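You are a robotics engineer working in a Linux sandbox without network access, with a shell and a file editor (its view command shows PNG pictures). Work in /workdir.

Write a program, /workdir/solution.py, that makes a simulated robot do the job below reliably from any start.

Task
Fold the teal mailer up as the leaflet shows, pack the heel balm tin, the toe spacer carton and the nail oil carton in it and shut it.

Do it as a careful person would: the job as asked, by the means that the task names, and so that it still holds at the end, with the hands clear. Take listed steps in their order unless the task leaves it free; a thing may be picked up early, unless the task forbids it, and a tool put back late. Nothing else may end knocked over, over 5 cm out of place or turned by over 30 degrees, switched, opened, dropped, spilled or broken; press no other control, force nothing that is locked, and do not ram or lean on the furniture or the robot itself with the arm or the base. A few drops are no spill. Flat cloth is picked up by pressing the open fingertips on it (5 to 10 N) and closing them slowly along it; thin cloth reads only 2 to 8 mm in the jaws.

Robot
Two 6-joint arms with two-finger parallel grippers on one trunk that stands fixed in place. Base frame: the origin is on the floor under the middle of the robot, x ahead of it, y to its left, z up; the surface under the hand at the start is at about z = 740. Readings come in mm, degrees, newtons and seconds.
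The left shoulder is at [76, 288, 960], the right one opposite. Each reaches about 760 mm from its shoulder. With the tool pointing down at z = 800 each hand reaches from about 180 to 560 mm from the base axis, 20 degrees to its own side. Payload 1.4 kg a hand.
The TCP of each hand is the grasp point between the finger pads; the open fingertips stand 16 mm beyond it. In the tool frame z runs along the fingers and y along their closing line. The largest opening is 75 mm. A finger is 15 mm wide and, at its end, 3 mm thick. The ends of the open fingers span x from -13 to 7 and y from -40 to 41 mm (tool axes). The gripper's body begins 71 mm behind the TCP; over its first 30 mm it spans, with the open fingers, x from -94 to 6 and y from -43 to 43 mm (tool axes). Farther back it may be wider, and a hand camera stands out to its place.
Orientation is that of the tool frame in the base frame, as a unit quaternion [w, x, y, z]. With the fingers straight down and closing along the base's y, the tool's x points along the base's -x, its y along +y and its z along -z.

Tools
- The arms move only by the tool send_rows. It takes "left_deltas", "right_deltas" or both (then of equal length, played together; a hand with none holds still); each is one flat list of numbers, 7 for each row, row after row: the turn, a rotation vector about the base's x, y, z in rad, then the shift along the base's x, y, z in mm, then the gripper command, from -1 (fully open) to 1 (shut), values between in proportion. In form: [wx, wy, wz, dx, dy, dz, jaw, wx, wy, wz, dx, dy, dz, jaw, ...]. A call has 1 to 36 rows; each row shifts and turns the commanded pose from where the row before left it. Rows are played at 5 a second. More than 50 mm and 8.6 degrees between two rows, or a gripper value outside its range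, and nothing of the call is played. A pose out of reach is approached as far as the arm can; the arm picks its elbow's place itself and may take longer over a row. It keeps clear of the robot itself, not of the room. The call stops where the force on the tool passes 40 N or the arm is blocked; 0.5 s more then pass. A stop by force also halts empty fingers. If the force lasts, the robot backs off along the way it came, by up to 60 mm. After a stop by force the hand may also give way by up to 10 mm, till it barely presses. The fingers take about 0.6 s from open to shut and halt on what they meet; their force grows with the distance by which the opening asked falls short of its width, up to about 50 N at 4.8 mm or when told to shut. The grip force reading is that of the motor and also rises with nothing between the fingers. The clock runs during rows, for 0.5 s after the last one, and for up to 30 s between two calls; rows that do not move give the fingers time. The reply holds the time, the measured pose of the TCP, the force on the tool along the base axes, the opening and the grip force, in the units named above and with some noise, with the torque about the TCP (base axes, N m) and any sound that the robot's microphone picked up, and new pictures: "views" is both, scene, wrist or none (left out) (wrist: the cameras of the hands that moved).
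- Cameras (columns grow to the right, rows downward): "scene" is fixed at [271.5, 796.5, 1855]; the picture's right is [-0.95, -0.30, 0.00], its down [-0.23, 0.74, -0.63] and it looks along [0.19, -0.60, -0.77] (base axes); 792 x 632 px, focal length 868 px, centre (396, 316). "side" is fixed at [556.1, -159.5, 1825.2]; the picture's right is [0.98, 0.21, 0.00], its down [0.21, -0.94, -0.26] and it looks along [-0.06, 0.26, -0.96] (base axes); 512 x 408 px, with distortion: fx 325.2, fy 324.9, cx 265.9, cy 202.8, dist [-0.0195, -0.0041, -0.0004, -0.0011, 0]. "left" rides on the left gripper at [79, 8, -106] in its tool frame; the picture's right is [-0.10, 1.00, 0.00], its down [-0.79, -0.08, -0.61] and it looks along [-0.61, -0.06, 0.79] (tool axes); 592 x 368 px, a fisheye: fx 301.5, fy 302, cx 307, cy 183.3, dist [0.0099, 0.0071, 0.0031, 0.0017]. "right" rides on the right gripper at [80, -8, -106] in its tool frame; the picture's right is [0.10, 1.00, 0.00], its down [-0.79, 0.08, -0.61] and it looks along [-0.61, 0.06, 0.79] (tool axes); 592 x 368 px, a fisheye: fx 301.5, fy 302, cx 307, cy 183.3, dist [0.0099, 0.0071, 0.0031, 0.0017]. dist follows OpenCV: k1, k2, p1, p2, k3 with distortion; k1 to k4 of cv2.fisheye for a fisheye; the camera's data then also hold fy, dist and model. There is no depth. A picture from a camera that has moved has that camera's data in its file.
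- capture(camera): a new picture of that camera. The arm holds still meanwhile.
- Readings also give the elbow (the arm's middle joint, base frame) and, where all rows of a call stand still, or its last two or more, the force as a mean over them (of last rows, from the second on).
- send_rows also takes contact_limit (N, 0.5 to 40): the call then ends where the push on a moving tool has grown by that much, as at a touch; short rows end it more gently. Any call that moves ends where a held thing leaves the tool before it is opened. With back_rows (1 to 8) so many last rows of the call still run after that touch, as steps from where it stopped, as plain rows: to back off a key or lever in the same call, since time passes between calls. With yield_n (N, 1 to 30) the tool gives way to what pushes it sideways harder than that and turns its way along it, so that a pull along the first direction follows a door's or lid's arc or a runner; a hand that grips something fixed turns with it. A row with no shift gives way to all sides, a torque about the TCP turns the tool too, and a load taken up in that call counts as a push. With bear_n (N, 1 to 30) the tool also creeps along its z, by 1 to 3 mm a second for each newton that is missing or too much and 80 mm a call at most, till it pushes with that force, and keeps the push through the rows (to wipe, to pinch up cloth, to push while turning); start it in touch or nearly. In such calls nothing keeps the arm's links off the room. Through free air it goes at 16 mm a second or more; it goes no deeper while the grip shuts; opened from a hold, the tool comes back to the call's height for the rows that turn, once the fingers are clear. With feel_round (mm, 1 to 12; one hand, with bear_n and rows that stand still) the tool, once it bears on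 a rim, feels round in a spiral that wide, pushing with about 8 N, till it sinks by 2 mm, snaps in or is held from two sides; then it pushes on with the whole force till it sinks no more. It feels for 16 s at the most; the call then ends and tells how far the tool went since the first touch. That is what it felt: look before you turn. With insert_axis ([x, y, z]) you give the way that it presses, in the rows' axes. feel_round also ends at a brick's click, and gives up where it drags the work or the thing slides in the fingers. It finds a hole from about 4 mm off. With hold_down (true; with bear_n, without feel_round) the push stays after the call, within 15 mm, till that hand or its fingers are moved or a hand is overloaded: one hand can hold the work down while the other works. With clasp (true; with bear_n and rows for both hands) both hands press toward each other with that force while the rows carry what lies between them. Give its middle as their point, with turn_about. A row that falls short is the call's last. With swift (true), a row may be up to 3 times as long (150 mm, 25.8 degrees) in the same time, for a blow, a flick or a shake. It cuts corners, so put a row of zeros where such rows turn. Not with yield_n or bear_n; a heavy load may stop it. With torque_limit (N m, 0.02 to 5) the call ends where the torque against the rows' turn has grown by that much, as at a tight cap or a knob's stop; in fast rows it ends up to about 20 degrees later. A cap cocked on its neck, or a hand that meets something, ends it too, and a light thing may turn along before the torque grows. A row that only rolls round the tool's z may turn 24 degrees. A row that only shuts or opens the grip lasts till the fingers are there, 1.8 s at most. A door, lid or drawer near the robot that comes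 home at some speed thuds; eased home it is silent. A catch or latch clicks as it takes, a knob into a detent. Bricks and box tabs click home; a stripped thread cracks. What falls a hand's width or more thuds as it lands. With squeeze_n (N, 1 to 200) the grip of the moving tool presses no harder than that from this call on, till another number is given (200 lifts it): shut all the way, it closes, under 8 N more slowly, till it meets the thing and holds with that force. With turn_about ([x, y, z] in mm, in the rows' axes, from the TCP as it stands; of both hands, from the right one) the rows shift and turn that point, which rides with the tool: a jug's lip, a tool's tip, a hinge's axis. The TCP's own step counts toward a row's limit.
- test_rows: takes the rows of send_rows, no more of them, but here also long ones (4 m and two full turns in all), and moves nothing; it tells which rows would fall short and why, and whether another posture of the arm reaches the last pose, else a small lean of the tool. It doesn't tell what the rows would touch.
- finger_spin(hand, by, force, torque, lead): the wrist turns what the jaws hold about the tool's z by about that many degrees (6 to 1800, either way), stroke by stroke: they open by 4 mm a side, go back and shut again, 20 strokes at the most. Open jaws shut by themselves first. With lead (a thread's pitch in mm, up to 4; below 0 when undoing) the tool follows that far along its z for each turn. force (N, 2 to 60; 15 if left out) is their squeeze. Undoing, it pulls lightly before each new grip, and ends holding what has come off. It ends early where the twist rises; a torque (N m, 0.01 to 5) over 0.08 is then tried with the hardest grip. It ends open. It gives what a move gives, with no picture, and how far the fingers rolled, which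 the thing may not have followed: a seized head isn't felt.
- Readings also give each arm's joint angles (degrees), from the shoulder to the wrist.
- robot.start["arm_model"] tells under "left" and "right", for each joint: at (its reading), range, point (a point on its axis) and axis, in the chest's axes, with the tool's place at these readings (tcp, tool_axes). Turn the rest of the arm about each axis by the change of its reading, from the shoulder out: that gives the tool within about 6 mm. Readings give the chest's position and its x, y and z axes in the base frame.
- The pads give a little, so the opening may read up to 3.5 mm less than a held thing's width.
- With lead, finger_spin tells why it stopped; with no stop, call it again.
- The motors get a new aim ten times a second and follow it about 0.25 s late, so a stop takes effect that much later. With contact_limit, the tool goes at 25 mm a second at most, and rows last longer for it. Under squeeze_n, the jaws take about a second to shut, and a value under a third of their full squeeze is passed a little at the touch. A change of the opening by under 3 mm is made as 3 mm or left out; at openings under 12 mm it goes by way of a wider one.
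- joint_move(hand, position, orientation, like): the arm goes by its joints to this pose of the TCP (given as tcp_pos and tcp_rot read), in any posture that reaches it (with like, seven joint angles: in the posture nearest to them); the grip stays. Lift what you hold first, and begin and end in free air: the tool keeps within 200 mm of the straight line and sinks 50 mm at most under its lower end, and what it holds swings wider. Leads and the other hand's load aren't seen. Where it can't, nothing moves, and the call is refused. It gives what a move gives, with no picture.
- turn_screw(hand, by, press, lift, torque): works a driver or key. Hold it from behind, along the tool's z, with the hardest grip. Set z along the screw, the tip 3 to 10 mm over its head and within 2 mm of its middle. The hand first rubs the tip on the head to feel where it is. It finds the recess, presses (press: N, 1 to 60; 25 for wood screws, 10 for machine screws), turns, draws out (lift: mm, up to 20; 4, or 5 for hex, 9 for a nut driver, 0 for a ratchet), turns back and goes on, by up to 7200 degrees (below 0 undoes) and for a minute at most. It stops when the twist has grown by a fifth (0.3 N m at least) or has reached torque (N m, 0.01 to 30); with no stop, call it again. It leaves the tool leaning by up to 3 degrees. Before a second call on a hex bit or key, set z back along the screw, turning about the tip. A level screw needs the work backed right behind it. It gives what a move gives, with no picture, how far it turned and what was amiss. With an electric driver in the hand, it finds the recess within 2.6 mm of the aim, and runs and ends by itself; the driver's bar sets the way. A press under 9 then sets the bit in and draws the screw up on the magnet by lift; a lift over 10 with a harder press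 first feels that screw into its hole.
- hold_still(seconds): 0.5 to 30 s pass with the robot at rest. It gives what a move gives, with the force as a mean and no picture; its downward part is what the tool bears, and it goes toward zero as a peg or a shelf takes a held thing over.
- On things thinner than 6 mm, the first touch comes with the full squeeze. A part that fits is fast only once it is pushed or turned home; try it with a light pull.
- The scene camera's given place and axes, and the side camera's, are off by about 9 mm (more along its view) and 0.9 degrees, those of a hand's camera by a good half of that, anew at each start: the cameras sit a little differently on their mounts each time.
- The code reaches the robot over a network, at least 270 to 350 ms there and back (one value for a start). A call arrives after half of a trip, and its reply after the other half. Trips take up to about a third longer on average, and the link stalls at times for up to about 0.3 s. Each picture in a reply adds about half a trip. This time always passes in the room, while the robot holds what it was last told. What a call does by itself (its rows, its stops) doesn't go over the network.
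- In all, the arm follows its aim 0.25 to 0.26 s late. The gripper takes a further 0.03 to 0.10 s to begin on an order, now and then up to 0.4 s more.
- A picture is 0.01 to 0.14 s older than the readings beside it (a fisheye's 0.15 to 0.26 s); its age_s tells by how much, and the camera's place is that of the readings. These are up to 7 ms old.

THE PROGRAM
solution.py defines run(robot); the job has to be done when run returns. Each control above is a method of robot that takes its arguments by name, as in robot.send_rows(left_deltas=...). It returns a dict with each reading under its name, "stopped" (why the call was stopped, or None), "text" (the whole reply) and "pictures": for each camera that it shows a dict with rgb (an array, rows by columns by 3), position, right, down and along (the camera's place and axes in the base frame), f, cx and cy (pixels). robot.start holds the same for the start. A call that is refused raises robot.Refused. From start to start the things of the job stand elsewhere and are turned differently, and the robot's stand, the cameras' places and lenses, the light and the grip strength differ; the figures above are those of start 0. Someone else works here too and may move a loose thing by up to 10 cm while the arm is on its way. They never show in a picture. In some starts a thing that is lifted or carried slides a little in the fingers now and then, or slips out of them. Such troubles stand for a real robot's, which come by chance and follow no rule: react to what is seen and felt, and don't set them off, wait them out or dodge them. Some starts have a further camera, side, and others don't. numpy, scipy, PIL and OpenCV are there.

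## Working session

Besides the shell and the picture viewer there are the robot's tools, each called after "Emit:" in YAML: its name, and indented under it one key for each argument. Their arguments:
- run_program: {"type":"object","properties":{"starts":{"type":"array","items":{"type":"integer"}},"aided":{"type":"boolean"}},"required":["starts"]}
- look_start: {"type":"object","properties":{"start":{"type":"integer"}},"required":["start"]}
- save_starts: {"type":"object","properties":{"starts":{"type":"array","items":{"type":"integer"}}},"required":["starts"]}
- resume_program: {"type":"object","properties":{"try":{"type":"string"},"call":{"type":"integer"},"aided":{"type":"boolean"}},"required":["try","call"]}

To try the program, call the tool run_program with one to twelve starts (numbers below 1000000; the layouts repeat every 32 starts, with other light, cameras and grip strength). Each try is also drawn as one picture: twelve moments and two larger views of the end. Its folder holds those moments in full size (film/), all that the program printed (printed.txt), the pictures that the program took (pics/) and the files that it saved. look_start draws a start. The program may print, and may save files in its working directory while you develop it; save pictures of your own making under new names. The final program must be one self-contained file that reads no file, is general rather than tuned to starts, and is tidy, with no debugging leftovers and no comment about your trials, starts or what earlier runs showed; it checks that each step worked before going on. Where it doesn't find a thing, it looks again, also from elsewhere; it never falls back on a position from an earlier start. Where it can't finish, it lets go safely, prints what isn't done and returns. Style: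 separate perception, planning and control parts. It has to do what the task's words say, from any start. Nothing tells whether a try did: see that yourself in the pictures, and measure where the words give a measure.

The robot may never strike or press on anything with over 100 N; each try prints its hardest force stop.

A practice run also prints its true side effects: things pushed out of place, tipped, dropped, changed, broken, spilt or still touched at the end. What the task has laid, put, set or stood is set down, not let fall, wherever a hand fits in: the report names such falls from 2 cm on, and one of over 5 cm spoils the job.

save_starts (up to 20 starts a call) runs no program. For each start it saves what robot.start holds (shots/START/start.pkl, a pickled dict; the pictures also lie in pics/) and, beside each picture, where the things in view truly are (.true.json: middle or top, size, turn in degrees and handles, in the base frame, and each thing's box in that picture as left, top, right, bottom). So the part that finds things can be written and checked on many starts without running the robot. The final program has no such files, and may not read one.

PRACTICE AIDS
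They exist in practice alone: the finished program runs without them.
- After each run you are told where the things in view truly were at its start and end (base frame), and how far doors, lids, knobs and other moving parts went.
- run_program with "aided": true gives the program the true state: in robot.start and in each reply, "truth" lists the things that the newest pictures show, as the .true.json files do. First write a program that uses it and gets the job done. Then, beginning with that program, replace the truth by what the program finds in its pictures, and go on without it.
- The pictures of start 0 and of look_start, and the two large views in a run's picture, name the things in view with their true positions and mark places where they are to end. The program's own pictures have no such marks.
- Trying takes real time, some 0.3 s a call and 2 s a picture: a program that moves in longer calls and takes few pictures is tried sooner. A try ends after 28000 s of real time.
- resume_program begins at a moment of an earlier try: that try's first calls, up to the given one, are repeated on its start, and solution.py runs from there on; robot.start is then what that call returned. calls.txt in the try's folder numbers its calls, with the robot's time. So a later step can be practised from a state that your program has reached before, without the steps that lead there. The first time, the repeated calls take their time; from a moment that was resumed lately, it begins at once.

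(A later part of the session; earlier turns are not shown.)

View /workdir/v/leaf0.png

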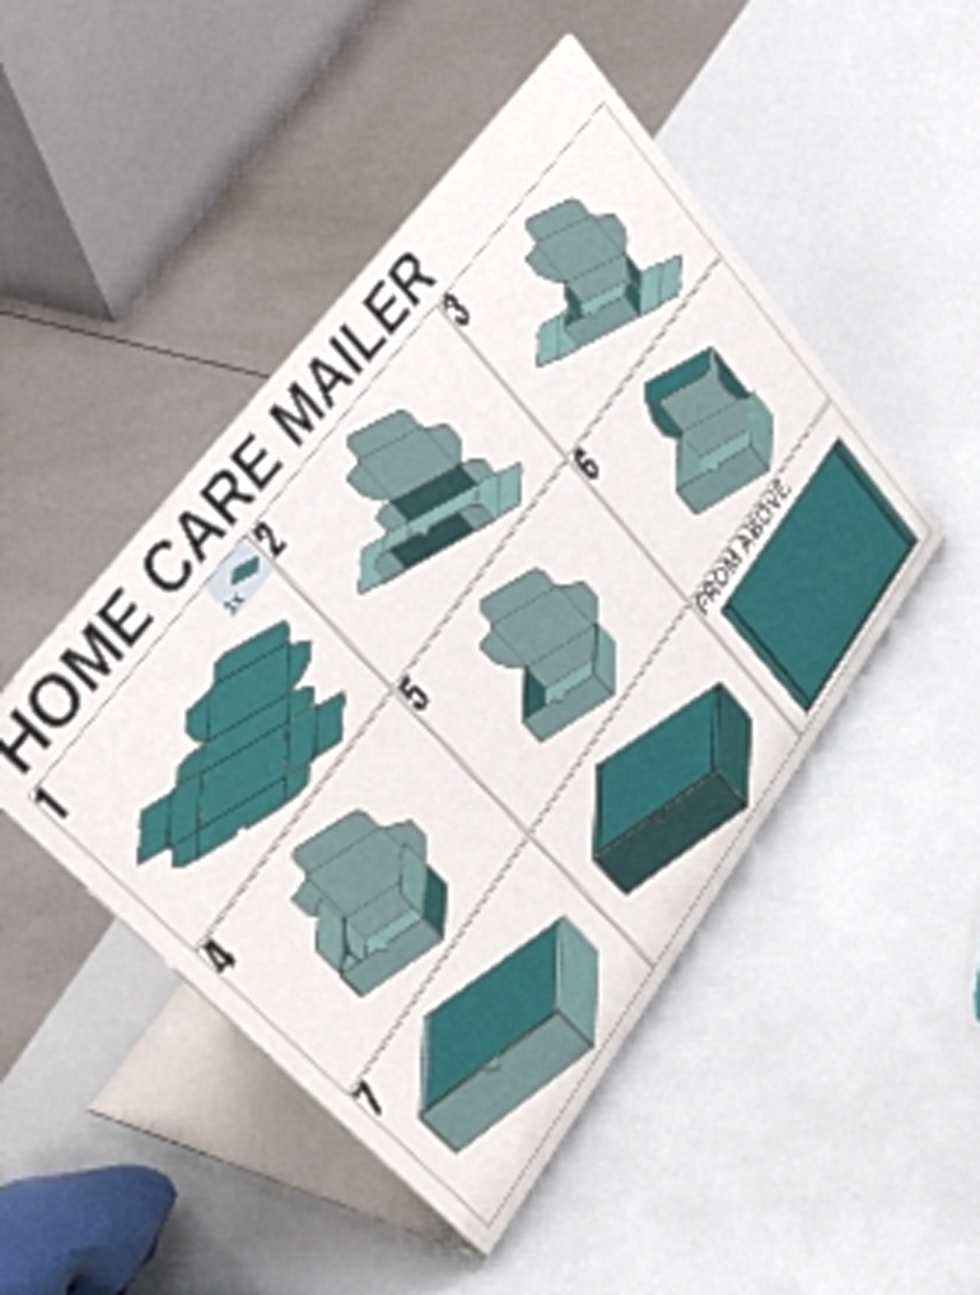

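View /workdir/v/scenes0.png

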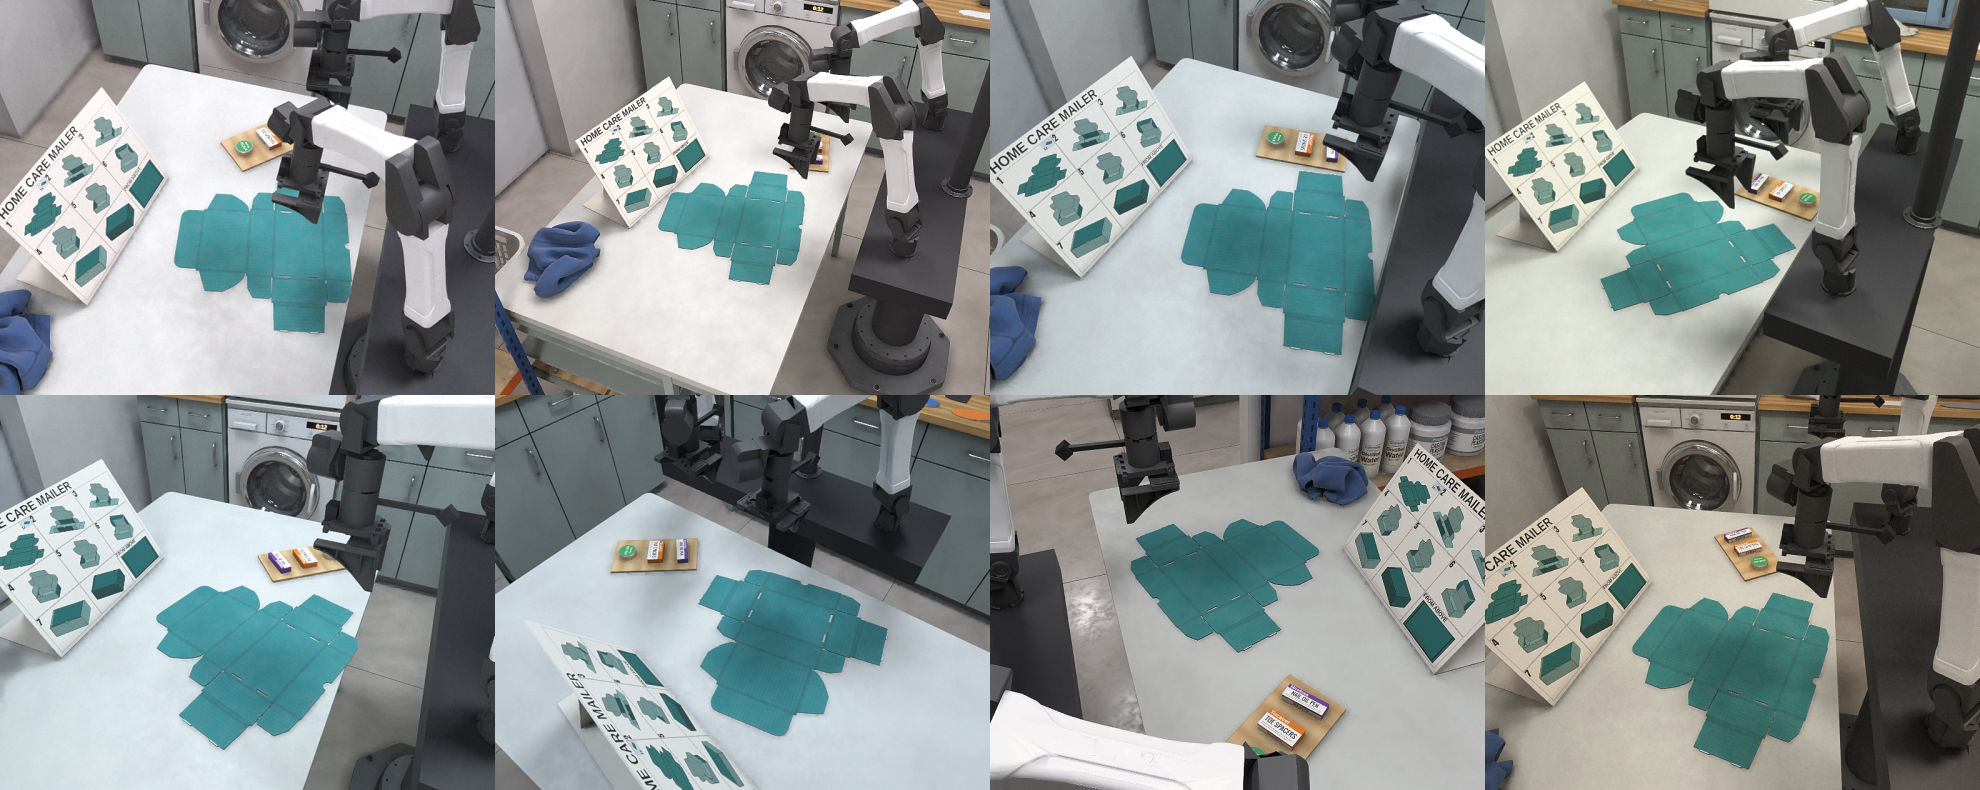

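View /workdir/v/scenes1.png

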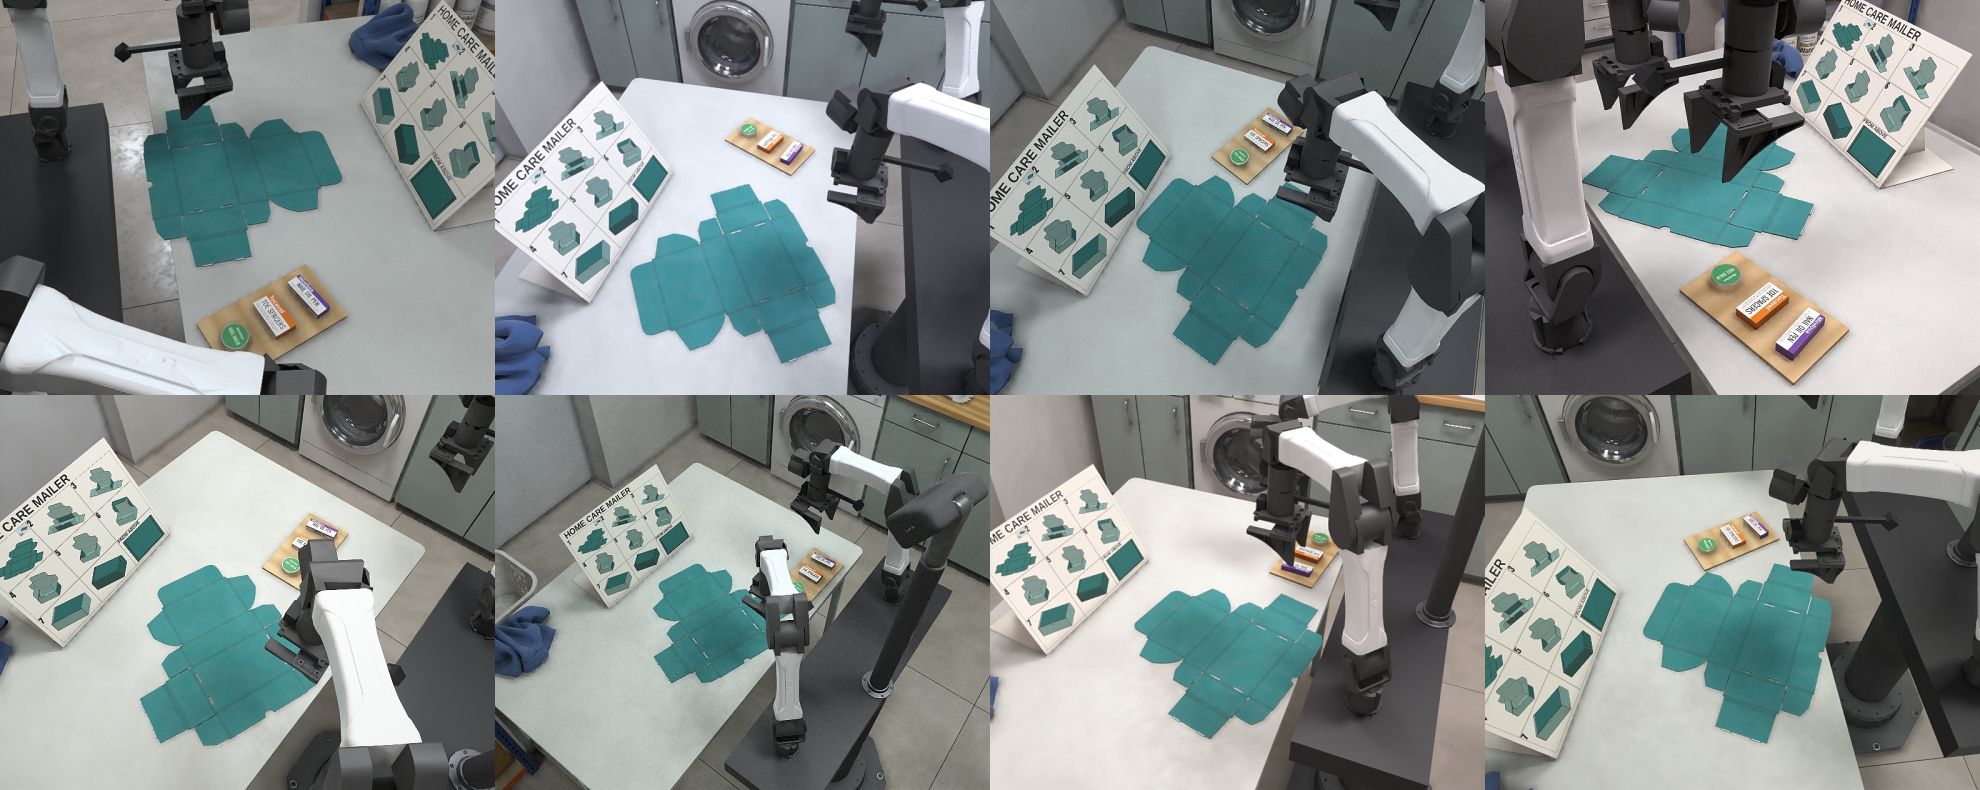

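View /workdir/v/scenes2.png

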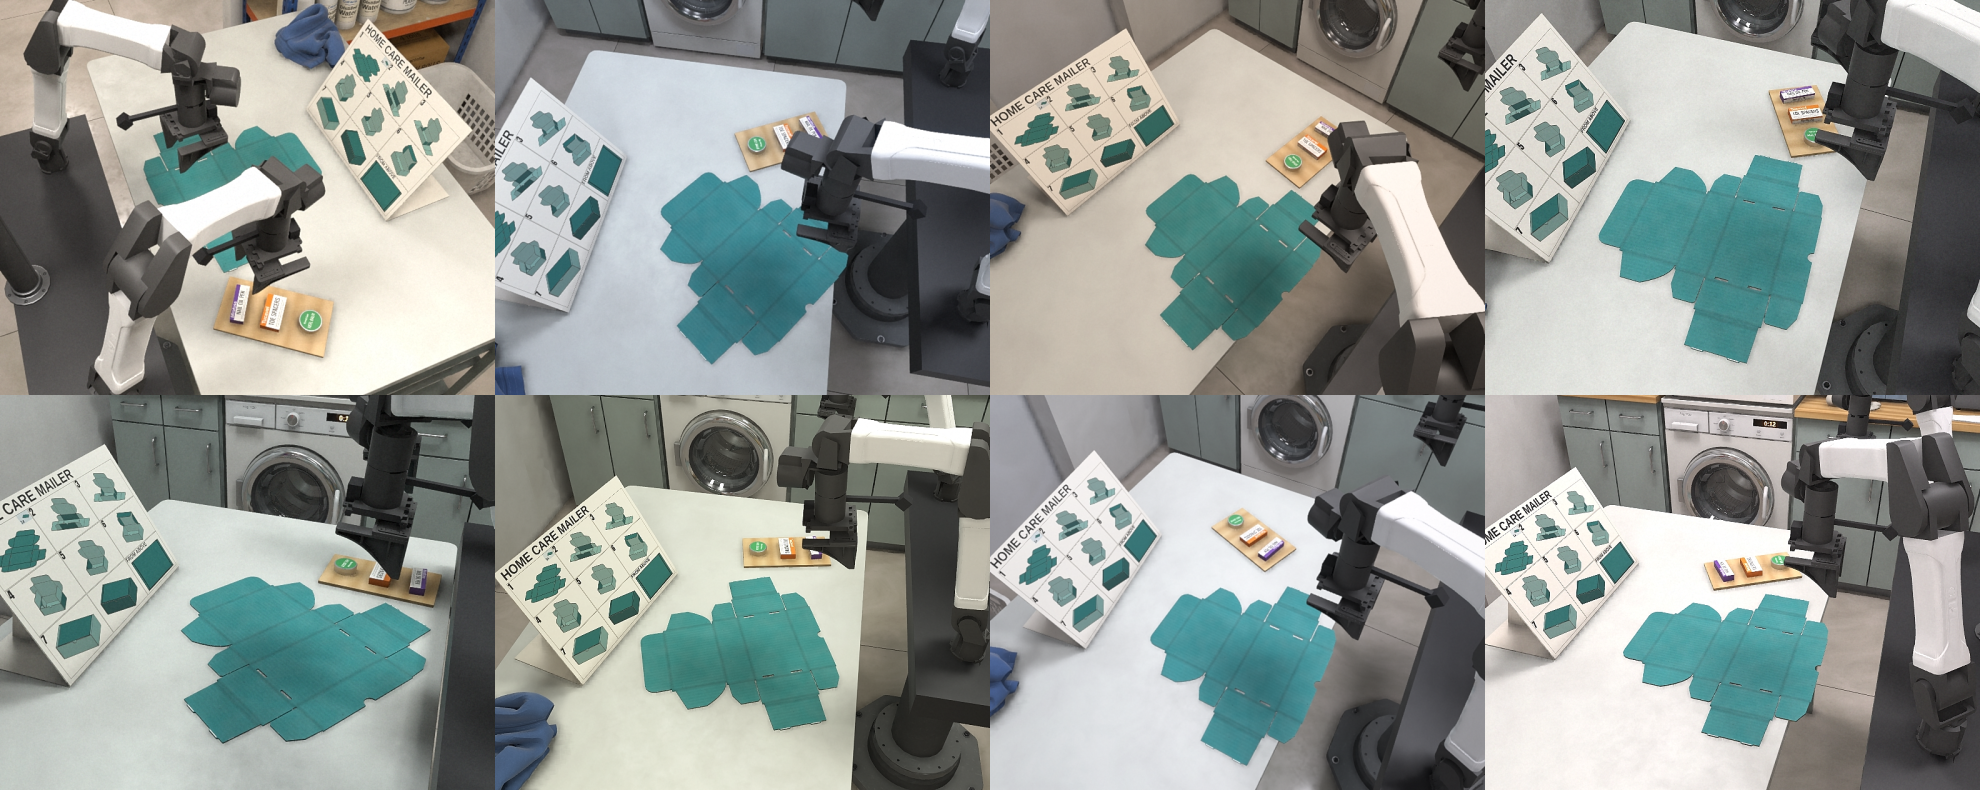

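View /workdir/v/scenes3.png

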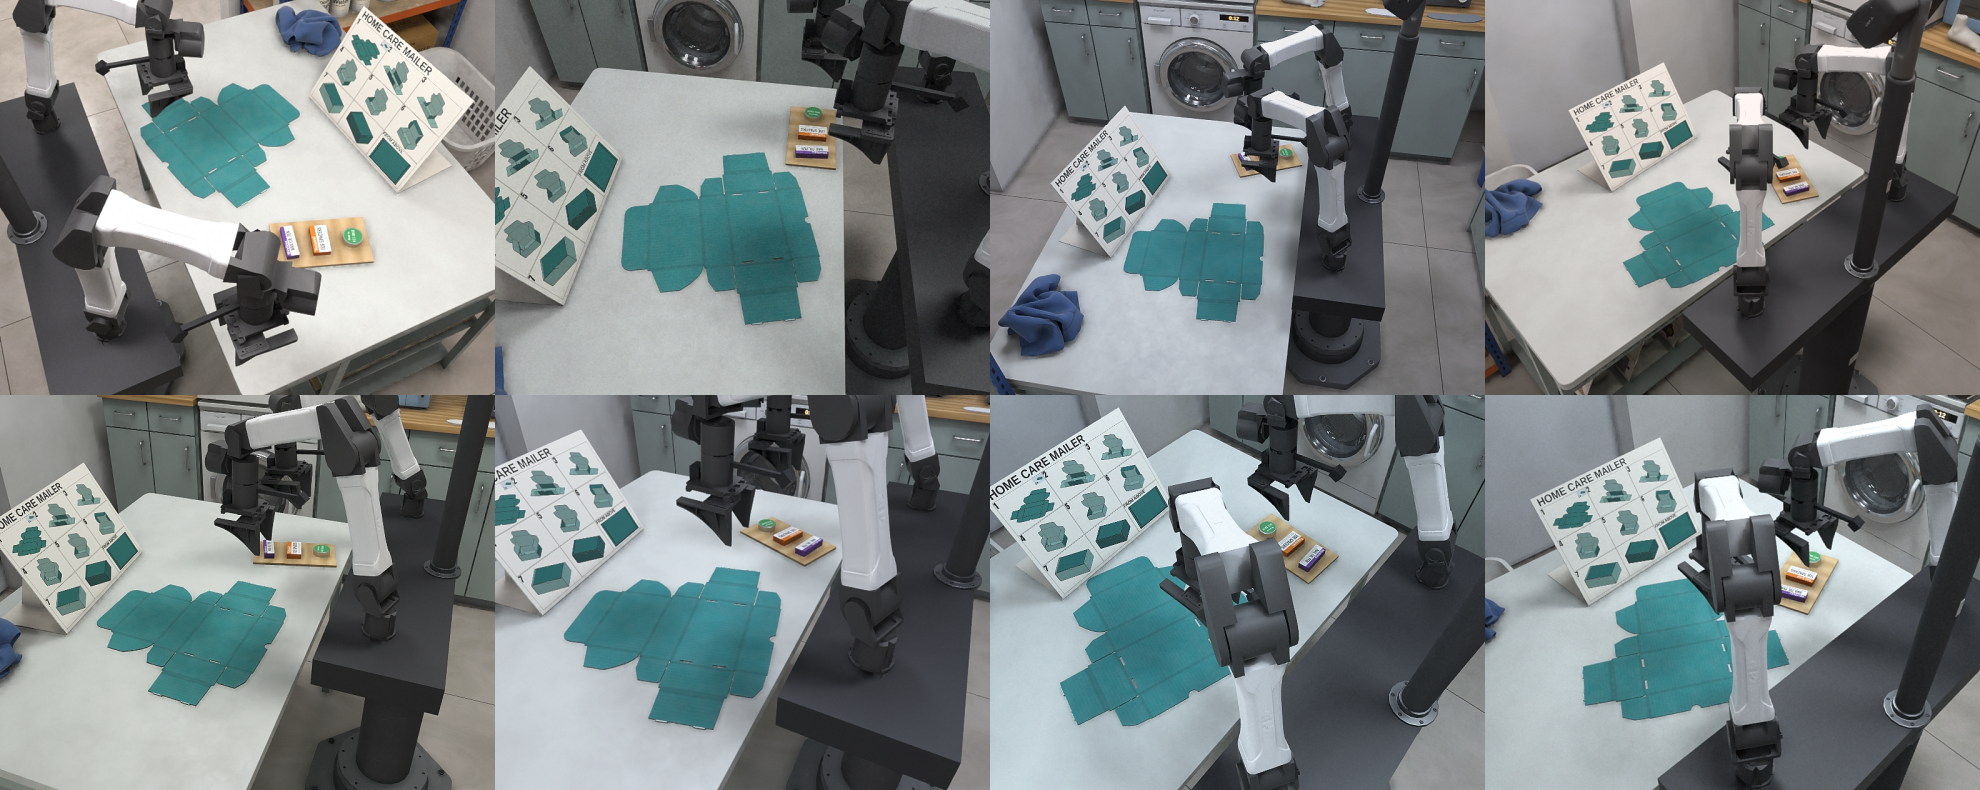

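```bash
cd /workdir; mkdir -p dev; cat > dev/lib0.py <<'E'
import numpy as np, cv2, pickle, json
from scipy.spatial.transform import Rotation as Rot
np.set_printoptions(precision=1, suppress=True, linewidth=200)
def q2R(q): return Rot.from_quat([q[1],q[2],q[3],q[0]]).as_matrix()
def R2q(R):
    q=Rot.from_matrix(R).as_quat(); return [q[3],q[0],q[1],q[2]]
def rv(v): return Rot.from_rotvec(v).as_matrix()
def logR(R): return Rot.from_matrix(R).as_rotvec()
def Rx(d): return rv([np.radians(d),0,0])
def Ry(d): return rv([0,np.radians(d),0])
def Rz(d): return rv([0,0,np.radians(d)])
DOWN=np.diag([-1.,1,-1])
class Bot:
    def __init__(s,robot):
        s.r=robot; s.last=robot.start; s.n=0; s.log=[]
        s.cmd={h:s.meas(h) for h in ('left','right')}
        s.jaw={h:1-2*s.last[h+'_width']/75 for h in ('left','right')}
    def meas(s,h): return np.array(s.last[h+'_tcp_pos'],float), q2R(s.last[h+'_tcp_rot'])
    def show(s,tag=''):
        L=s.last
        print(tag,'t',L['time_s'],'stop',L['stopped'])
        for h in ('left','right'):
            if h+'_tcp_pos' not in L: continue
            p,R=s.meas(h)
            print('   ',h,p,'err',p-s.cmd[h][0],np.degrees(logR(R@s.cmd[h][1].T)),'F',L[h+'_force'],'w',L[h+'_width'],'q',L[h+'_joint angles'])
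    def go(s,left=None,right=None,step=30,ang=7,still=0,views='none',**kw):
        T={h:t for h,t in (('left',left),('right',right)) if t is not None}
        n=1
        for h,t in T.items():
            n=max(n,int(np.ceil(np.linalg.norm(np.array(t[0])-s.cmd[h][0])/step)),int(np.ceil(np.degrees(np.linalg.norm(logR(t[1]@s.cmd[h][1].T)))/ang)))
        a={}
        for h,t in T.items():
            if len(t)>2: s.jaw[h]=t[2]
            row=list(logR(t[1]@s.cmd[h][1].T)/n)+list((np.array(t[0])-s.cmd[h][0])/n)+[float(np.clip(s.jaw[h],-1,1))]
            a[h+'_deltas']=[float(x) for x in row*n+([0]*6+[row[6]])*still]
            s.cmd[h]=(np.array(t[0],float),t[1])
        s.last=s.r.send_rows(views=views,**a,**kw)
        s.log.append(s.last)
        return s.last
    def cap(s,c):
        r=s.r.capture(camera=c); s.log.append(r); return r
    def save(s):
        pickle.dump([s.r.start]+s.log,open('log.pkl','wb'))
E
cat > dev/e1.py <<'E'
def run(robot):
    b=Bot(robot); b.show('start')
    r=b.go(left=([330,60,1000],DOWN),right=([330,-300,1000],DOWN)); b.show(); print(r['text']); print(r.keys())
    r=b.go(left=([330,60,1000],DOWN)); b.show('zero'); print(r['text'])
    r=b.go(left=([330,60,1000],DOWN),still=5); b.show('zero')
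    r=b.go(left=([330,60,1000],DOWN),still=5); b.show('zero')
    for k in range(6):
        r=b.go(left=([330,60,1000+2*(k+1)],DOWN)); b.show('up2')
    for k in range(6):
        r=b.go(left=([330,60+2*(k+1),1012],DOWN)); b.show('y2')
    b.go(left=([330,60,950],Ry(25)@DOWN),views='wrist',still=2); b.show()
    b.go(left=([480,80,950],Ry(25)@DOWN),views='wrist',still=2); b.show()
    b.go(left=([620,120,930],Rz(14)@Ry(5)@DOWN),views='wrist',still=2); b.show()
    b.go(left=([680,130,1000],Rz(14)@Ry(-10)@DOWN),views='wrist',still=2); b.show()
    b.go(left=([400,200,900],Ry(25)@DOWN),views='wrist',still=2); b.show()
    b.go(left=([400,400,1000],DOWN),right=([420,-130,900],Ry(25)@DOWN),views='wrist',still=2); b.show()
    b.go(right=([420,-400,1000],DOWN),still=2); b.show()
    r=b.cap('scene'); print(r['text']); print(r.keys()); b.cap('side')
    # look at one another
    b.go(left=([400,130,950],Rz(-90)@Ry(-20)@DOWN),right=([400,-100,900],DOWN),views='both',still=2); b.show()
    b.go(right=([400,-100,900],DOWN,1),left=([400,130,950],Rz(-90)@Ry(-20)@DOWN),views='wrist',still=4); b.show()
    b.go(right=([400,-100,900],Rz(90)@DOWN,1),left=([400,130,950],Rz(-90)@Ry(-20)@DOWN),views='both',still=4); b.show()
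    b.go(right=([400,-100,900],Rz(90)@DOWN,-1),left=([400,130,950],Rz(-90)@Ry(-20)@DOWN),views='wrist',still=4); b.show()
    b.save()
E
cat dev/lib0.py dev/e1.py > solution.py
```

```text
(no output)
```

Emit:
run_program:
  starts: [0]
  aided: true

```text
start 0: the program ran to its end; ended at 50 s after 29 calls; force stops 0; side effects: none; picture: runs/003_start0/film.png
truly, at the start (base frame, mm): teal mailer middle [357.0, 34.0, 741.0], turned -76.0 degrees; heel balm tin middle [579.0, -226.0, 756.0], turned 132.0 degrees; teal mailer inside top [360.0, 35.0, 743.0], turned -76.0 degrees; toe spacer carton middle [524.0, -285.0, 756.0], turned 137.0 degrees; nail oil carton middle [473.0, -340.0, 757.0], turned 142.0 degrees; teal mailer front wall middle [266.0, 12.0, 741.0], turned to 0.0 degrees (shut 90.0, open 0.0); teal mailer left outer wall middle [325.0, 165.0, 741.0], turned to 0.0 degrees (shut 90.0, open 0.0); teal mailer left front ear middle [237.0, 136.0, 741.0], turned to -0.0 degrees (shut 90.0, open 0.0); teal mailer back wall middle [447.0, 56.0, 741.0], turned to -0.0 degrees (shut 90.0, open 0.0); teal mailer left wall top middle [316.0, 199.0, 741.0], turned to 0.0 degrees (shut 90.0, open 0.0); teal mailer left back ear middle [415.0, 180.0, 741.0], turned to 0.0 degrees (shut 90.0, open 0.0); teal mailer left inner wall middle [308.0, 232.0, 741.0], turned to 0.0 degrees (shut 90.0, open 0.0); teal mailer right outer wall middle [389.0, -97.0, 741.0], turned to 0.0 degrees (shut 90.0, open 0.0); teal mailer right front ear middle [298.0, -111.0, 741.0], turned to -0.0 degrees (shut 90.0, open 0.0); teal mailer right inner wall middle [405.0, -164.0, 741.0], turned to 0.0 degrees (shut 90.0, open 0.0); teal mailer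 right back ear middle [476.0, -68.0, 741.0], turned to 0.0 degrees (shut 90.0, open 0.0)
truly, at the end (base frame, mm): teal mailer middle [357.0, 34.0, 741.0], turned -76.0 degrees; heel balm tin middle [579.0, -226.0, 756.0], turned 132.0 degrees; teal mailer inside top [360.0, 35.0, 743.0], turned -76.0 degrees; toe spacer carton middle [524.0, -285.0, 756.0], turned 137.0 degrees; nail oil carton middle [473.0, -340.0, 757.0], turned 142.0 degrees; teal mailer right inner wall middle [405.0, -164.0, 741.0], turned to 0.0 degrees (shut 90.0, open 0.0); teal mailer right wall top middle [397.0, -131.0, 741.0], turned to 0.0 degrees (shut 90.0, open 0.0); teal mailer right outer wall middle [389.0, -97.0, 741.0], turned to 0.0 degrees (shut 90.0, open 0.0); teal mailer right front ear middle [298.0, -111.0, 741.0], turned to -0.0 degrees (shut 90.0, open 0.0); teal mailer front wall middle [266.0, 12.0, 741.0], turned to 0.0 degrees (shut 90.0, open 0.0); teal mailer left front ear middle [237.0, 136.0, 741.0], turned to -0.0 degrees (shut 90.0, open 0.0); teal mailer right back ear middle [476.0, -68.0, 741.0], turned to 0.0 degrees (shut 90.0, open 0.0); teal mailer left outer wall middle [325.0, 165.0, 741.0], turned to 0.0 degrees (shut 90.0, open 0.0); teal mailer left wall top middle [316.0, 199.0, 741.0], turned to 0.0 degrees (shut 90.0, open 0.0); order board middle [526.0, -283.0, 744.0], turned 137.0 degrees; teal mailer left inner wall middle [308.0, 232.0, 741.0], turned to 0.0 degrees (shut 90.0, open 0.0)
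truly, parts that move: teal mailer front wall turns from 90 (shut) to 0 (open) degrees: 0 at the start, 0 to 0 on the way, 0 at the end; teal mailer left outer wall turns from 90 (shut) to 0 (open) degrees: 0 at the start, 0 to 0 on the way, 0 at the end; teal mailer left front ear turns from 90 (shut) to 0 (open) degrees: -0 at the start, -0 to -0 on the way, -0 at the end; teal mailer back wall turns from 90 (shut) to 0 (open) degrees: -0 at the start, -0 to -0 on the way, -0 at the end; teal mailer left wall top turns from 90 (shut) to 0 (open) degrees: 0 at the start, 0 to 0 on the way, 0 at the end; teal mailer left back ear turns from 90 (shut) to 0 (open) degrees: 0 at the start, 0 to 0 on the way, 0 at the end; teal mailer left inner wall turns from 90 (shut) to 0 (open) degrees: 0 at the start, 0 to 0 on the way, 0 at the end; teal mailer right outer wall turns from 90 (shut) to 0 (open) degrees: 0 at the start, 0 to 0 on the way, 0 at the end
   57.1] [  4.8 -24.6   0.2] F [-0.9, 0.1, 0.5] w 75.0 q [24.4, 49.9, 0.0, 16.5, 84.2, 109.8, 33.4]
    right [ 331.  -299.5  999.3] err [ 1.   0.5 -0.7] [-0.2  0.3  0.1] F [2.7, 0.7, 1.2] w 75.0 q [0.2, 9.7, 0.0, 89.8, 80.8, 90.2, 0.1]
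 t 28.9 stop None
    left [258.2 193.5 953.6] err [-141.8   -6.5   53.6] [ -0.5 -24.8   0.5] F [2.0, -1.2, 0.3] w 75.0 q [23.3, -1.3, 0.0, 112.0, 69.3, 89.4, 23.6]
    right [ 331.  -299.4  999.3] err [ 1.   0.6 -0.7] [-0.2  0.3  0.1] F [2.3, 0.3, 1.0] w 75.0 q [0.2, 9.7, 0.0, 89.8, 80.8, 90.2, 0.1]
 t 30.9 stop None
    left [ 256.5  318.7 1014.3] err [-143.5  -81.3   14.3] [ -0.3 -14.5   0.2] F [-0.4, -0.8, -2.3] w 75.0 q [-5.8, -19.4, 0.0, 111.9, 73.0, 88.2, -5.3]
    right [ 377.5 -209.8  945.8] err [-42.5 -79.8  45.8] [  0.1 -12.1   0.4] F [-4.4, -0.9, -1.5] w 75.0 q [12.9, 35.1, 0.0, 70.0, 87.5, 87.3, 12.2]
 t 34.5 stop None
    left [ 256.5  318.8 1014.2] err [-143.5  -81.2   14.2] [ -0.3 -14.5   0.2] F [-1.1, 0.0, -1.5] w 75.0 q [-5.8, -19.4, 0.0, 112.0, 73.0, 88.2, -5.3]
    right [ 378.1 -476.8 1043.7] err [-41.9 -76.8  43.7] [ -0.3 -11.6   0. ] F [-2.8, 2.2, -2.8] w 75.0 q [-28.2, 22.5, 0.0, 61.8, 85.3, 84.9, -27.7]
taken
dict_keys(['stopped', 'text', 'taken', 'truth', 'pictures'])
 t 39.6 stop None
    left [254.5  52.2 963.5] err [-145.5  -77.8   13.5] [-14.3   0.8   0.3] F [-1.1, 1.3, -1.7] w 75.0 q [44.1, -6.1, 0.0, 116.6, 44.5, 65.7, -40.1]
    right [ 357.9 -179.2  947.6] err [-42.1 -79.2  47.6] [  0.6 -11.5   0.3] F [-1.7, -1.5, 0.9] w 75.0 q [21.2, 9.9, 0.0, 100.2, 58.9, 93.6, 20.5]
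 t 42.2 stop None
    left [254.5  52.2 963.5] err [-145.5  -77.8   13.5] [-14.3   0.8   0.3] F [-1.8, 1.7, -1.4] w 75.0 q [44.1, -6.1, 0.0, 116.6, 44.5, 65.7, -40.1]
    right [ 357.8 -178.5  947.6] err [-42.2 -78.5  47.6] [  0.3 -11.6   0.1] F [-1.2, -1.2, -0.2] w 0.0 q [21.4, 9.9, 0.0, 100.2, 58.9, 93.9, 20.9]
 t 46.8 stop None
    left [254.5  52.2 963.5] err [-145.5  -77.8   13.5] [-14.2   0.7   0.3] F [-0.8, 1.5, -0.4] w 75.0 q [44.1, -6.1, 0.0, 116.6, 44.5, 65.7, -40.1]
    right [ 358.6 -179.   945.4] err [-41.4 -79.   45.4] [11.4 -0.2 -0.6] F [-1.5, 0.0, 0.0] w 0.0 q [23.8, 10.6, 0.0, 99.7, 64.7, 79.7, -65.3]
 t 49.6 stop None
    left [254.5  52.2 963.6] err [-145.5  -77.8   13.6] [-14.2   0.7   0.3] F [-1.7, 2.5, -0.6] w 75.0 q [44.1, -6.1, 0.0, 116.6, 44.5, 65.7, -40.1]
    right [ 358.5 -178.7  945.4] err [-41.5 -78.7  45.4] [11.4 -0.2 -0.3] F [-1.0, -0.6, 0.1] w 75.0 q [23.8, 10.6, 0.0, 99.7, 64.7, 79.6, -65.4]
```

```bash
cd /workdir; ls -R runs/003_start0; cut -c1-220 runs/003_start0/printed.txt | head -130; cat runs/003_start0/calls.txt | cut -c1-200 | head
```

```text
runs/003_start0:
calls.txt
film
film.png
log.pkl
pics
printed.txt
solution.py

runs/003_start0/film:
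00_0s.png
01_6s.png
02_12s.png
03_17s.png
04_23s.png
05_29s.png
06_29s.png
07_34s.png
08_35s.png
09_40s.png
10_47s.png
11_50s.png

runs/003_start0/pics:
000_left.json
000_left.png
000_right.json
000_right.png
000_scene.json
000_scene.png
000_side.json
000_side.png
020_left.json
020_left.png
021_left.json
021_left.png
022_left.json
022_left.png
024_left.json
024_left.png
025_left.json
025_left.png
027_left.json
027_left.png
027_right.json
027_right.png
030_scene.json
030_scene.png
031_side.json
031_side.png
032_left.json
032_left.png
032_right.json
032_right.png
032_scene.json
032_scene.png
033_left.json
033_left.png
033_right.json
033_right.png
034_left.json
034_left.png
034_right.json
034_right.png
034_scene.json
034_scene.png
035_left.json
035_left.png
035_right.json
035_right.png
start t 0.0 stop None
    left [324.2  74.  954.1] err [0. 0. 0.] [0. 0. 0.] F [0.3, -0.2, -0.1] w 75.0 q [36.1, 24.4, 0.0, 80.8, 74.6, 89.6, 35.8]
    right [ 324.9 -224.1 1012. ] err [0. 0. 0.] [0. 0. 0.] F [0.1, 0.0, -0.7] w 75.0 q [13.6, 10.3, 0.0, 86.0, 83.4, 89.7, 13.8]
 t 1.3 stop None
    left [ 329.5   61.3 1000.8] err [-0.5  1.3  0.8] [-0.3 -0.2  0.1] F [-4.1, 3.2, -3.0] w 75.0 q [37.2, 28.3, 0.0, 64.4, 87.0, 89.8, 37.3]
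    right [ 331.1 -299.4  999.3] err [ 1.1  0.6 -0.7] [-0.2  0.2  0.2] F [3.6, 1.8, 2.2] w 75.0 q [0.2, 9.7, 0.0, 89.8, 80.8, 90.2, 0.1]
time_s: 1.3
left_tcp_pos: [329.5, 61.3, 1000.8]
left_tcp_rot: [0.002, -0.001, 1.0, -0.003]
left_force: [-4.1, 3.2, -3.0]
left_moment: [-0.08, -0.01, -0.06]
left_width: 75.0
left_grasp_force: 0.1
left_joint angles: [37.2, 28.3, 0.0, 64.4, 87.0, 89.8, 37.3]
left_elbow: [174.9, 212.1, 1192.9]
right_tcp_pos: [331.1, -299.4, 999.3]
right_tcp_rot: [-0.002, -0.002, 1.0, -0.002]
right_force: [3.6, 1.8, 2.2]
right_moment: [0.0, 0.01, -0.04]
right_width: 75.0
right_grasp_force: 0.2
right_joint angles: [0.2, 9.7, 0.0, 89.8, 80.8, 90.2, 0.1]
right_elbow: [123.8, -300.0, 1220.1]
left joints allow a turn about the tool's z of: [10.0, -80.0]
right joints allow a turn about the tool's z of: [120.0, -120.0]
chest position: [-0.0, 0.1, 960.0]
chest axes: [[1.0, 0.0, 0.0], [0.0, 1.0, 0.0], [0.0, 0.0, 1.0]]
dict_keys(['stopped', 'text', 'time_s', 'left_tcp_pos', 'left_tcp_rot', 'left_force', 'left_moment', 'left_width', 'left_grasp_force', 'left_joint angles', 'left_elbow', 'right_tcp_pos', 'right_tcp_rot', 'right_force', '
zero t 2.4 stop None
    left [ 329.6   61.2 1000.8] err [-0.4  1.2  0.8] [-0.3 -0.2  0.1] F [-2.7, 1.9, -1.5] w 75.0 q [37.2, 28.2, 0.0, 64.4, 86.9, 89.8, 37.3]
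    right [ 331.  -299.5  999.3] err [ 1.   0.5 -0.7] [-0.2  0.3  0.1] F [2.2, 0.5, 1.4] w 75.0 q [0.2, 9.7, 0.0, 89.8, 80.8, 90.2, 0.1]
time_s: 2.4
left_tcp_pos: [329.6, 61.2, 1000.8]
left_tcp_rot: [0.002, -0.001, 1.0, -0.003]
left_force: [-2.7, 1.9, -1.5]
left_mean force: [-2.85, 2.62, -2.03]
left_moment: [-0.05, 0.04, 0.0]
left_width: 75.0
left_grasp_force: 0.0
left_joint angles: [37.2, 28.2, 0.0, 64.4, 86.9, 89.8, 37.3]
left_elbow: [174.9, 212.1, 1192.9]
right_tcp_pos: [331.0, -299.5, 999.3]
right_tcp_rot: [-0.003, -0.001, 1.0, -0.002]
right_force: [2.2, 0.5, 1.4]
right_mean force: [2.41, 0.24, 1.01]
right_moment: [0.0, 0.01, 0.0]
right_width: 75.0
right_grasp_force: 0.1
right_joint angles: [0.2, 9.7, 0.0, 89.8, 80.8, 90.2, 0.1]
right_elbow: [123.8, -300.0, 1220.1]
left joints allow a turn about the tool's z of: [10.0, -80.0]
chest position: [-0.0, 0.1, 960.0]
chest axes: [[1.0, 0.0, 0.0], [0.0, 1.0, 0.0], [0.0, 0.0, 1.0]]
zero t 4.4 stop None
    left [ 329.6   61.2 1000.8] err [-0.4  1.2  0.8] [-0.3 -0.2  0.1] F [-2.7, 3.1, -1.8] w 75.0 q [37.2, 28.2, 0.0, 64.4, 86.9, 89.8, 37.3]
    right [ 331.  -299.5  999.3] err [ 1.   0.5 -0.7] [-0.2  0.3  0.1] F [2.0, -0.6, 0.3] w 75.0 q [0.2, 9.7, 0.0, 89.8, 80.8, 90.2, 0.1]
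zero t 6.4 stop None
    left [ 329.6   61.2 1000.8] err [-0.4  1.2  0.8] [-0.3 -0.2  0.1] F [-2.6, 2.3, -2.3] w 75.0 q [37.2, 28.2, 0.0, 64.4, 86.9, 89.8, 37.3]
    right [ 331.  -299.5  999.3] err [ 1.   0.5 -0.7] [-0.2  0.3  0.1] F [3.3, 0.1, 0.8] w 75.0 q [0.2, 9.7, 0.0, 89.8, 80.8, 90.2, 0.1]
up2 t 7.4 stop None
    left [ 329.7   61.1 1002.3] err [-0.3  1.1  0.3] [-0.5 -0.3  0.1] F [-2.7, 2.7, -1.2] w 75.0 q [37.2, 28.3, 0.0, 64.0, 87.2, 89.8, 37.3]
    right [ 331.  -299.4  999.3] err [ 1.   0.6 -0.7] [-0.2  0.3  0.1] F [2.8, 0.2, 0.0] w 75.0 q [0.2, 9.7, 0.0, 89.8, 80.8, 90.2, 0.1]
up2 t 8.5 stop None
    left [ 328.7   60.4 1003.4] err [-1.3  0.4 -0.6] [-0.3 -0.2  0.1] F [-3.0, 2.0, -1.8] w 75.0 q [37.3, 28.3, 0.0, 63.7, 87.6, 89.8, 37.4]
    right [ 331.  -299.4  999.3] err [ 1.   0.6 -0.7] [-0.2  0.3  0.1] F [2.8, 0.4, 0.8] w 75.0 q [0.2, 9.7, 0.0, 89.8, 80.8, 90.2, 0.1]
up2 t 9.5 stop None
    left [ 329.7   61.  1004.2] err [-0.3  1.  -1.8] [-0.5 -0.3  0.1] F [0.6, -1.0, 0.4] w 75.0 q [37.2, 28.3, 0.0, 63.5, 87.7, 89.7, 37.3]
    right [ 331.  -299.5  999.3] err [ 1.   0.5 -0.7] [-0.2  0.3  0.1] F [2.0, 0.6, 1.3] w 75.0 q [0.2, 9.7, 0.0, 89.8, 80.8, 90.2, 0.1]
up2 t 10.5 stop None
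    left [ 329.7   61.1 1004.2] err [-0.3  1.1 -3.8] [-0.5 -0.3  0.1] F [-0.1, 0.8, -0.6] w 75.0 q [37.2, 28.3, 0.0, 63.5, 87.7, 89.8, 37.3]
    right [ 331.  -299.4  999.3] err [ 1.   0.6 -0.7] [-0.2  0.3  0.1] F [2.8, 0.3, 0.9] w 75.0 q [0.2, 9.7, 0.0, 89.8, 80.8, 90.2, 0.1]
up2 t 11.5 stop None
    left [ 329.4   60.9 1004.2] err [-0.6  0.9 -5.8] [-0.5 -0.2  0.1] F [-0.6, 0.9, -0.5] w 75.0 q [37.2, 28.3, 0.0, 63.5, 87.7, 89.8, 37.3]
    right [ 331.  -299.4  999.3] err [ 1.   0.6 -0.7] [-0.2  0.3  0.1] F [2.1, 0.2, 1.6] w 75.0 q [0.2, 9.7, 0.0, 89.8, 80.8, 90.2, 0.1]
up2 t 12.5 stop None
    left [ 328.5   61.6 1004.4] err [-1.5  1.6 -7.6] [-0.3 -0.1  0.1] F [-1.0, 1.4, -2.0] w 75.0 q [37.2, 28.3, 0.0, 63.5, 87.9, 89.8, 37.3]
    right [ 331.  -299.4  999.3] err [ 1.   0.6 -0.7] [-0.2  0.3  0.1] F [2.2, -0.2, 1.4] w 75.0 q [0.2, 9.7, 0.0, 89.8, 80.8, 90.2, 0.1]
y2 t 13.6 stop None
    left [ 328.9   62.4 1004.4] err [-1.1  0.4 -7.6] [-0.3 -0.1  0.2] F [-0.3, -0.6, -0.4] w 75.0 q [37.1, 28.3, 0.0, 63.6, 87.9, 89.8, 37.3]
    right [ 331.  -299.4  999.3] err [ 1.   0.6 -0.7] [-0.2  0.3  0.1] F [2.4, 0.8, 1.6] w 75.0 q [0.2, 9.7, 0.0, 89.8, 80.8, 90.2, 0.1]
y2 t 14.6 stop None
    left [ 329.1   63.1 1003.8] err [-0.9 -0.9 -8.2] [-0.3  0.   0.1] F [1.7, -2.3, 1.5] w 75.0 q [37.0, 28.2, 0.0, 63.7, 87.8, 89.8, 37.1]
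    right [ 331.  -299.4  999.3] err [ 1.   0.6 -0.7] [-0.2  0.3  0.1] F [3.0, 0.6, 1.5] w 75.0 q [0.2, 9.7, 0.0, 89.8, 80.8, 90.2, 0.1]
y2 t 15.6 stop None
    left [ 329.6   64.9 1003.9] err [-0.4 -1.1 -8.1] [-0.3  0.   0.1] F [2.4, -2.5, 1.2] w 75.0 q [36.7, 28.1, 0.0, 63.9, 87.8, 89.8, 36.9]
    right [ 331.  -299.4  999.3] err [ 1.   0.6 -0.7] [-0.2  0.3  0.1] F [2.7, 0.7, 1.2] w 75.0 q [0.2, 9.7, 0.0, 89.8, 80.8, 90.2, 0.1]
y2 t 16.7 stop None
    left [ 329.3   66.3 1004.5] err [-0.7 -1.7 -7.5] [-0.3  0.   0.1] F [5.1, -4.4, 2.8] w 75.0 q [36.6, 27.8, 0.0, 64.2, 87.8, 89.8, 36.7]
    right [ 331.  -299.4  999.3] err [ 1.   0.6 -0.7] [-0.2  0.3  0.1] F [2.8, 0.3, 1.5] w 75.0 q [0.2, 9.7, 0.0, 89.8, 80.8, 90.2, 0.1]
y2 t 17.7 stop None
    left [ 329.4   68.7 1004.4] err [-0.6 -1.3 -7.6] [-0.2  0.1  0.2] F [5.5, -3.9, 2.1] w 75.0 q [36.3, 27.6, 0.0, 64.6, 87.8, 89.8, 36.5]
    right [ 331.  -299.5  999.3] err [ 1.   0.5 -0.7] [-0.2  0.3  0.1] F [2.3, 0.4, 0.3] w 75.0 q [0.2, 9.7, 0.0, 89.8, 80.8, 90.2, 0.1]
y2 t 18.7 stop None
    left [ 329.7   71.  1004.7] err [-0.3 -1.  -7.3] [-0.2  0.2  0.2] F [3.2, -2.4, 1.5] w 75.0 q [36.0, 27.4, 0.0, 64.8, 87.8, 89.8, 36.2]
    right [ 331.  -299.5  999.3] err [ 1.   0.5 -0.7] [-0.2  0.3  0.1] F [2.5, 1.2, 0.4] w 75.0 q [0.2, 9.7, 0.0, 89.8, 80.8, 90.2, 0.1]
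 t 19.7 stop None
    left [ 328.9   71.8 1003.2] err [-1.1 11.8 53.2] [ -0.1 -24.4   0.3] F [2.2, -2.4, 1.3] w 75.0 q [35.9, 27.4, 0.0, 65.2, 87.8, 89.6, 36.2]
    right [ 331.  -299.4  999.3] err [ 1.   0.6 -0.7] [-0.2  0.3  0.1] F [2.2, 0.8, 1.2] w 75.0 q [0.2, 9.7, 0.0, 89.8, 80.8, 90.2, 0.1]
 t 20.9 stop None
    left [ 334.5   75.3 1003.3] err [-145.5   -4.7   53.3] [ -0.2 -24.7   0.4] F [-0.9, -0.2, -0.4] w 75.0 q [35.0, 27.8, 0.0, 64.6, 87.8, 89.6, 35.3]
    right [ 331.  -299.4  999.3] err [ 1.   0.6 -0.7] [-0.2  0.3  0.1] F [2.6, 1.1, 0.8] w 75.0 q [0.2, 9.7, 0.0, 89.8, 80.8, 90.2, 0.1]
 t 23.2 stop None
    left [473.3 113.8 984.9] err [-146.7   -6.2   54.9] [  5.  -23.8  -0.2] F [-4.3, 2.0, -1.5] w 75.0 q [25.0, 36.0, 0.0, 55.5, 72.8, 101.3, 37.2]
    right [ 331.  -299.4  999.3] err [ 1.   0.6 -0.7] [-0.2  0.3  0.1] F [2.7, 0.0, 2.0] w 75.0 q [0.2, 9.7, 0.0, 89.8, 80.8, 90.2, 0.1]
 t 25.4 stop None
    left [ 536.1  121.  1057.1] err [-143.9   -9.    57.1] [  4.8 -24.6   0.2] F [-0.9, 0.1, 0.5] w 75.0 q [24.4, 49.9, 0.0, 16.5, 84.2, 109.8, 33.4]
    right [ 331.  -299.5  999.3] err [ 1.   0.5 -0.7] [-0.2  0.3  0.1] F [2.7, 0.7, 1.2] w 75.0 q [0.2, 9.7, 0.0, 89.8, 80.8, 90.2, 0.1]
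 t 28.9 stop None
    left [258.2 193.5 953.6] err [-141.8   -6.5   53.6] [ -0.5 -24.8   0.5] F [2.0, -1.2, 0.3] w 75.0 q [23.3, -1.3, 0.0, 112.0, 69.3, 89.4, 23.6]
    right [ 331.  -299.4  999.3] err [ 1.   0.6 -0.7] [-0.2  0.3  0.1] F [2.3, 0.3, 1.0] w 75.0 q [0.2, 9.7, 0.0, 89.8, 80.8, 90.2, 0.1]
 t 30.9 stop None
    left [ 256.5  318.7 1014.3] err [-143.5  -81.3   14.3] [ -0.3 -14.5   0.2] F [-0.4, -0.8, -2.3] w 75.0 q [-5.8, -19.4, 0.0, 111.9, 73.0, 88.2, -5.3]
    right [ 377.5 -209.8  945.8] err [-42.5 -79.8  45.8] [  0.1 -12.1   0.4] F [-4.4, -0.9, -1.5] w 75.0 q [12.9, 35.1, 0.0, 70.0, 87.5, 87.3, 12.2]
 t 34.5 stop None
    left [ 256.5  318.8 1014.2] err [-143.5  -81.2   14.2] [ -0.3 -14.5   0.2] F [-1.1, 0.0, -1.5] w 75.0 q [-5.8, -19.4, 0.0, 112.0, 73.0, 88.2, -5.3]
    right [ 378.1 -476.8 1043.7] err [-41.9 -76.8  43.7] [ -0.3 -11.6   0. ] F [-2.8, 2.2, -2.8] w 75.0 q [-28.2, 22.5, 0.0, 61.8, 85.3, 84.9, -27.7]
taken
dict_keys(['stopped', 'text', 'taken', 'truth', 'pictures'])
 t 39.6 stop None
    left [254.5  52.2 963.5] err [-145.5  -77.8   13.5] [-14.3   0.8   0.3] F [-1.1, 1.3, -1.7] w 75.0 q [44.1, -6.1, 0.0, 116.6, 44.5, 65.7, -40.1]
    right [ 357.9 -179.2  947.6] err [-42.1 -79.2  47.6] [  0.6 -11.5   0.3] F [-1.7, -1.5, 0.9] w 75.0 q [21.2, 9.9, 0.0, 100.2, 58.9, 93.6, 20.5]
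 t 42.2 stop None
    left [254.5  52.2 963.5] err [-145.5  -77.8   13.5] [-14.3   0.8   0.3] F [-1.8, 1.7, -1.4] w 75.0 q [44.1, -6.1, 0.0, 116.6, 44.5, 65.7, -40.1]
    right [ 357.8 -178.5  947.6] err [-42.2 -78.5  47.6] [  0.3 -11.6   0.1] F [-1.2, -1.2, -0.2] w 0.0 q [21.4, 9.9, 0.0, 100.2, 58.9, 93.9, 20.9]
 t 46.8 stop None
    left [254.5  52.2 963.5] err [-145.5  -77.8   13.5] [-14.2   0.7   0.3] F [-0.8, 1.5, -0.4] w 75.0 q [44.1, -6.1, 0.0, 116.6, 44.5, 65.7, -40.1]
    right [ 358.6 -179.   945.4] err [-41.4 -79.   45.4] [11.4 -0.2 -0.6] F [-1.5, 0.0, 0.0] w 0.0 q [23.8, 10.6, 0.0, 99.7, 64.7, 79.7, -65.3]
 t 49.6 stop None
    left [254.5  52.2 963.6] err [-145.5  -77.8   13.6] [-14.2   0.7   0.3] F [-1.7, 2.5, -0.6] w 75.0 q [44.1, -6.1, 0.0, 116.6, 44.5, 65.7, -40.1]
    right [ 358.5 -178.7  945.4] err [-41.5 -78.7  45.4] [11.4 -0.2 -0.3] F [-1.0, -0.6, 0.1] w 75.0 q [23.8, 10.6, 0.0, 99.7, 64.7, 79.6, -65.4]
1 1.3 s send_rows
2 2.4 s send_rows
3 4.4 s send_rows
4 6.4 s send_rows
5 7.4 s send_rows
6 8.5 s send_rows
7 9.5 s send_rows
8 10.5 s send_rows
9 11.5 s send_rows
10 12.5 s send_rows
```

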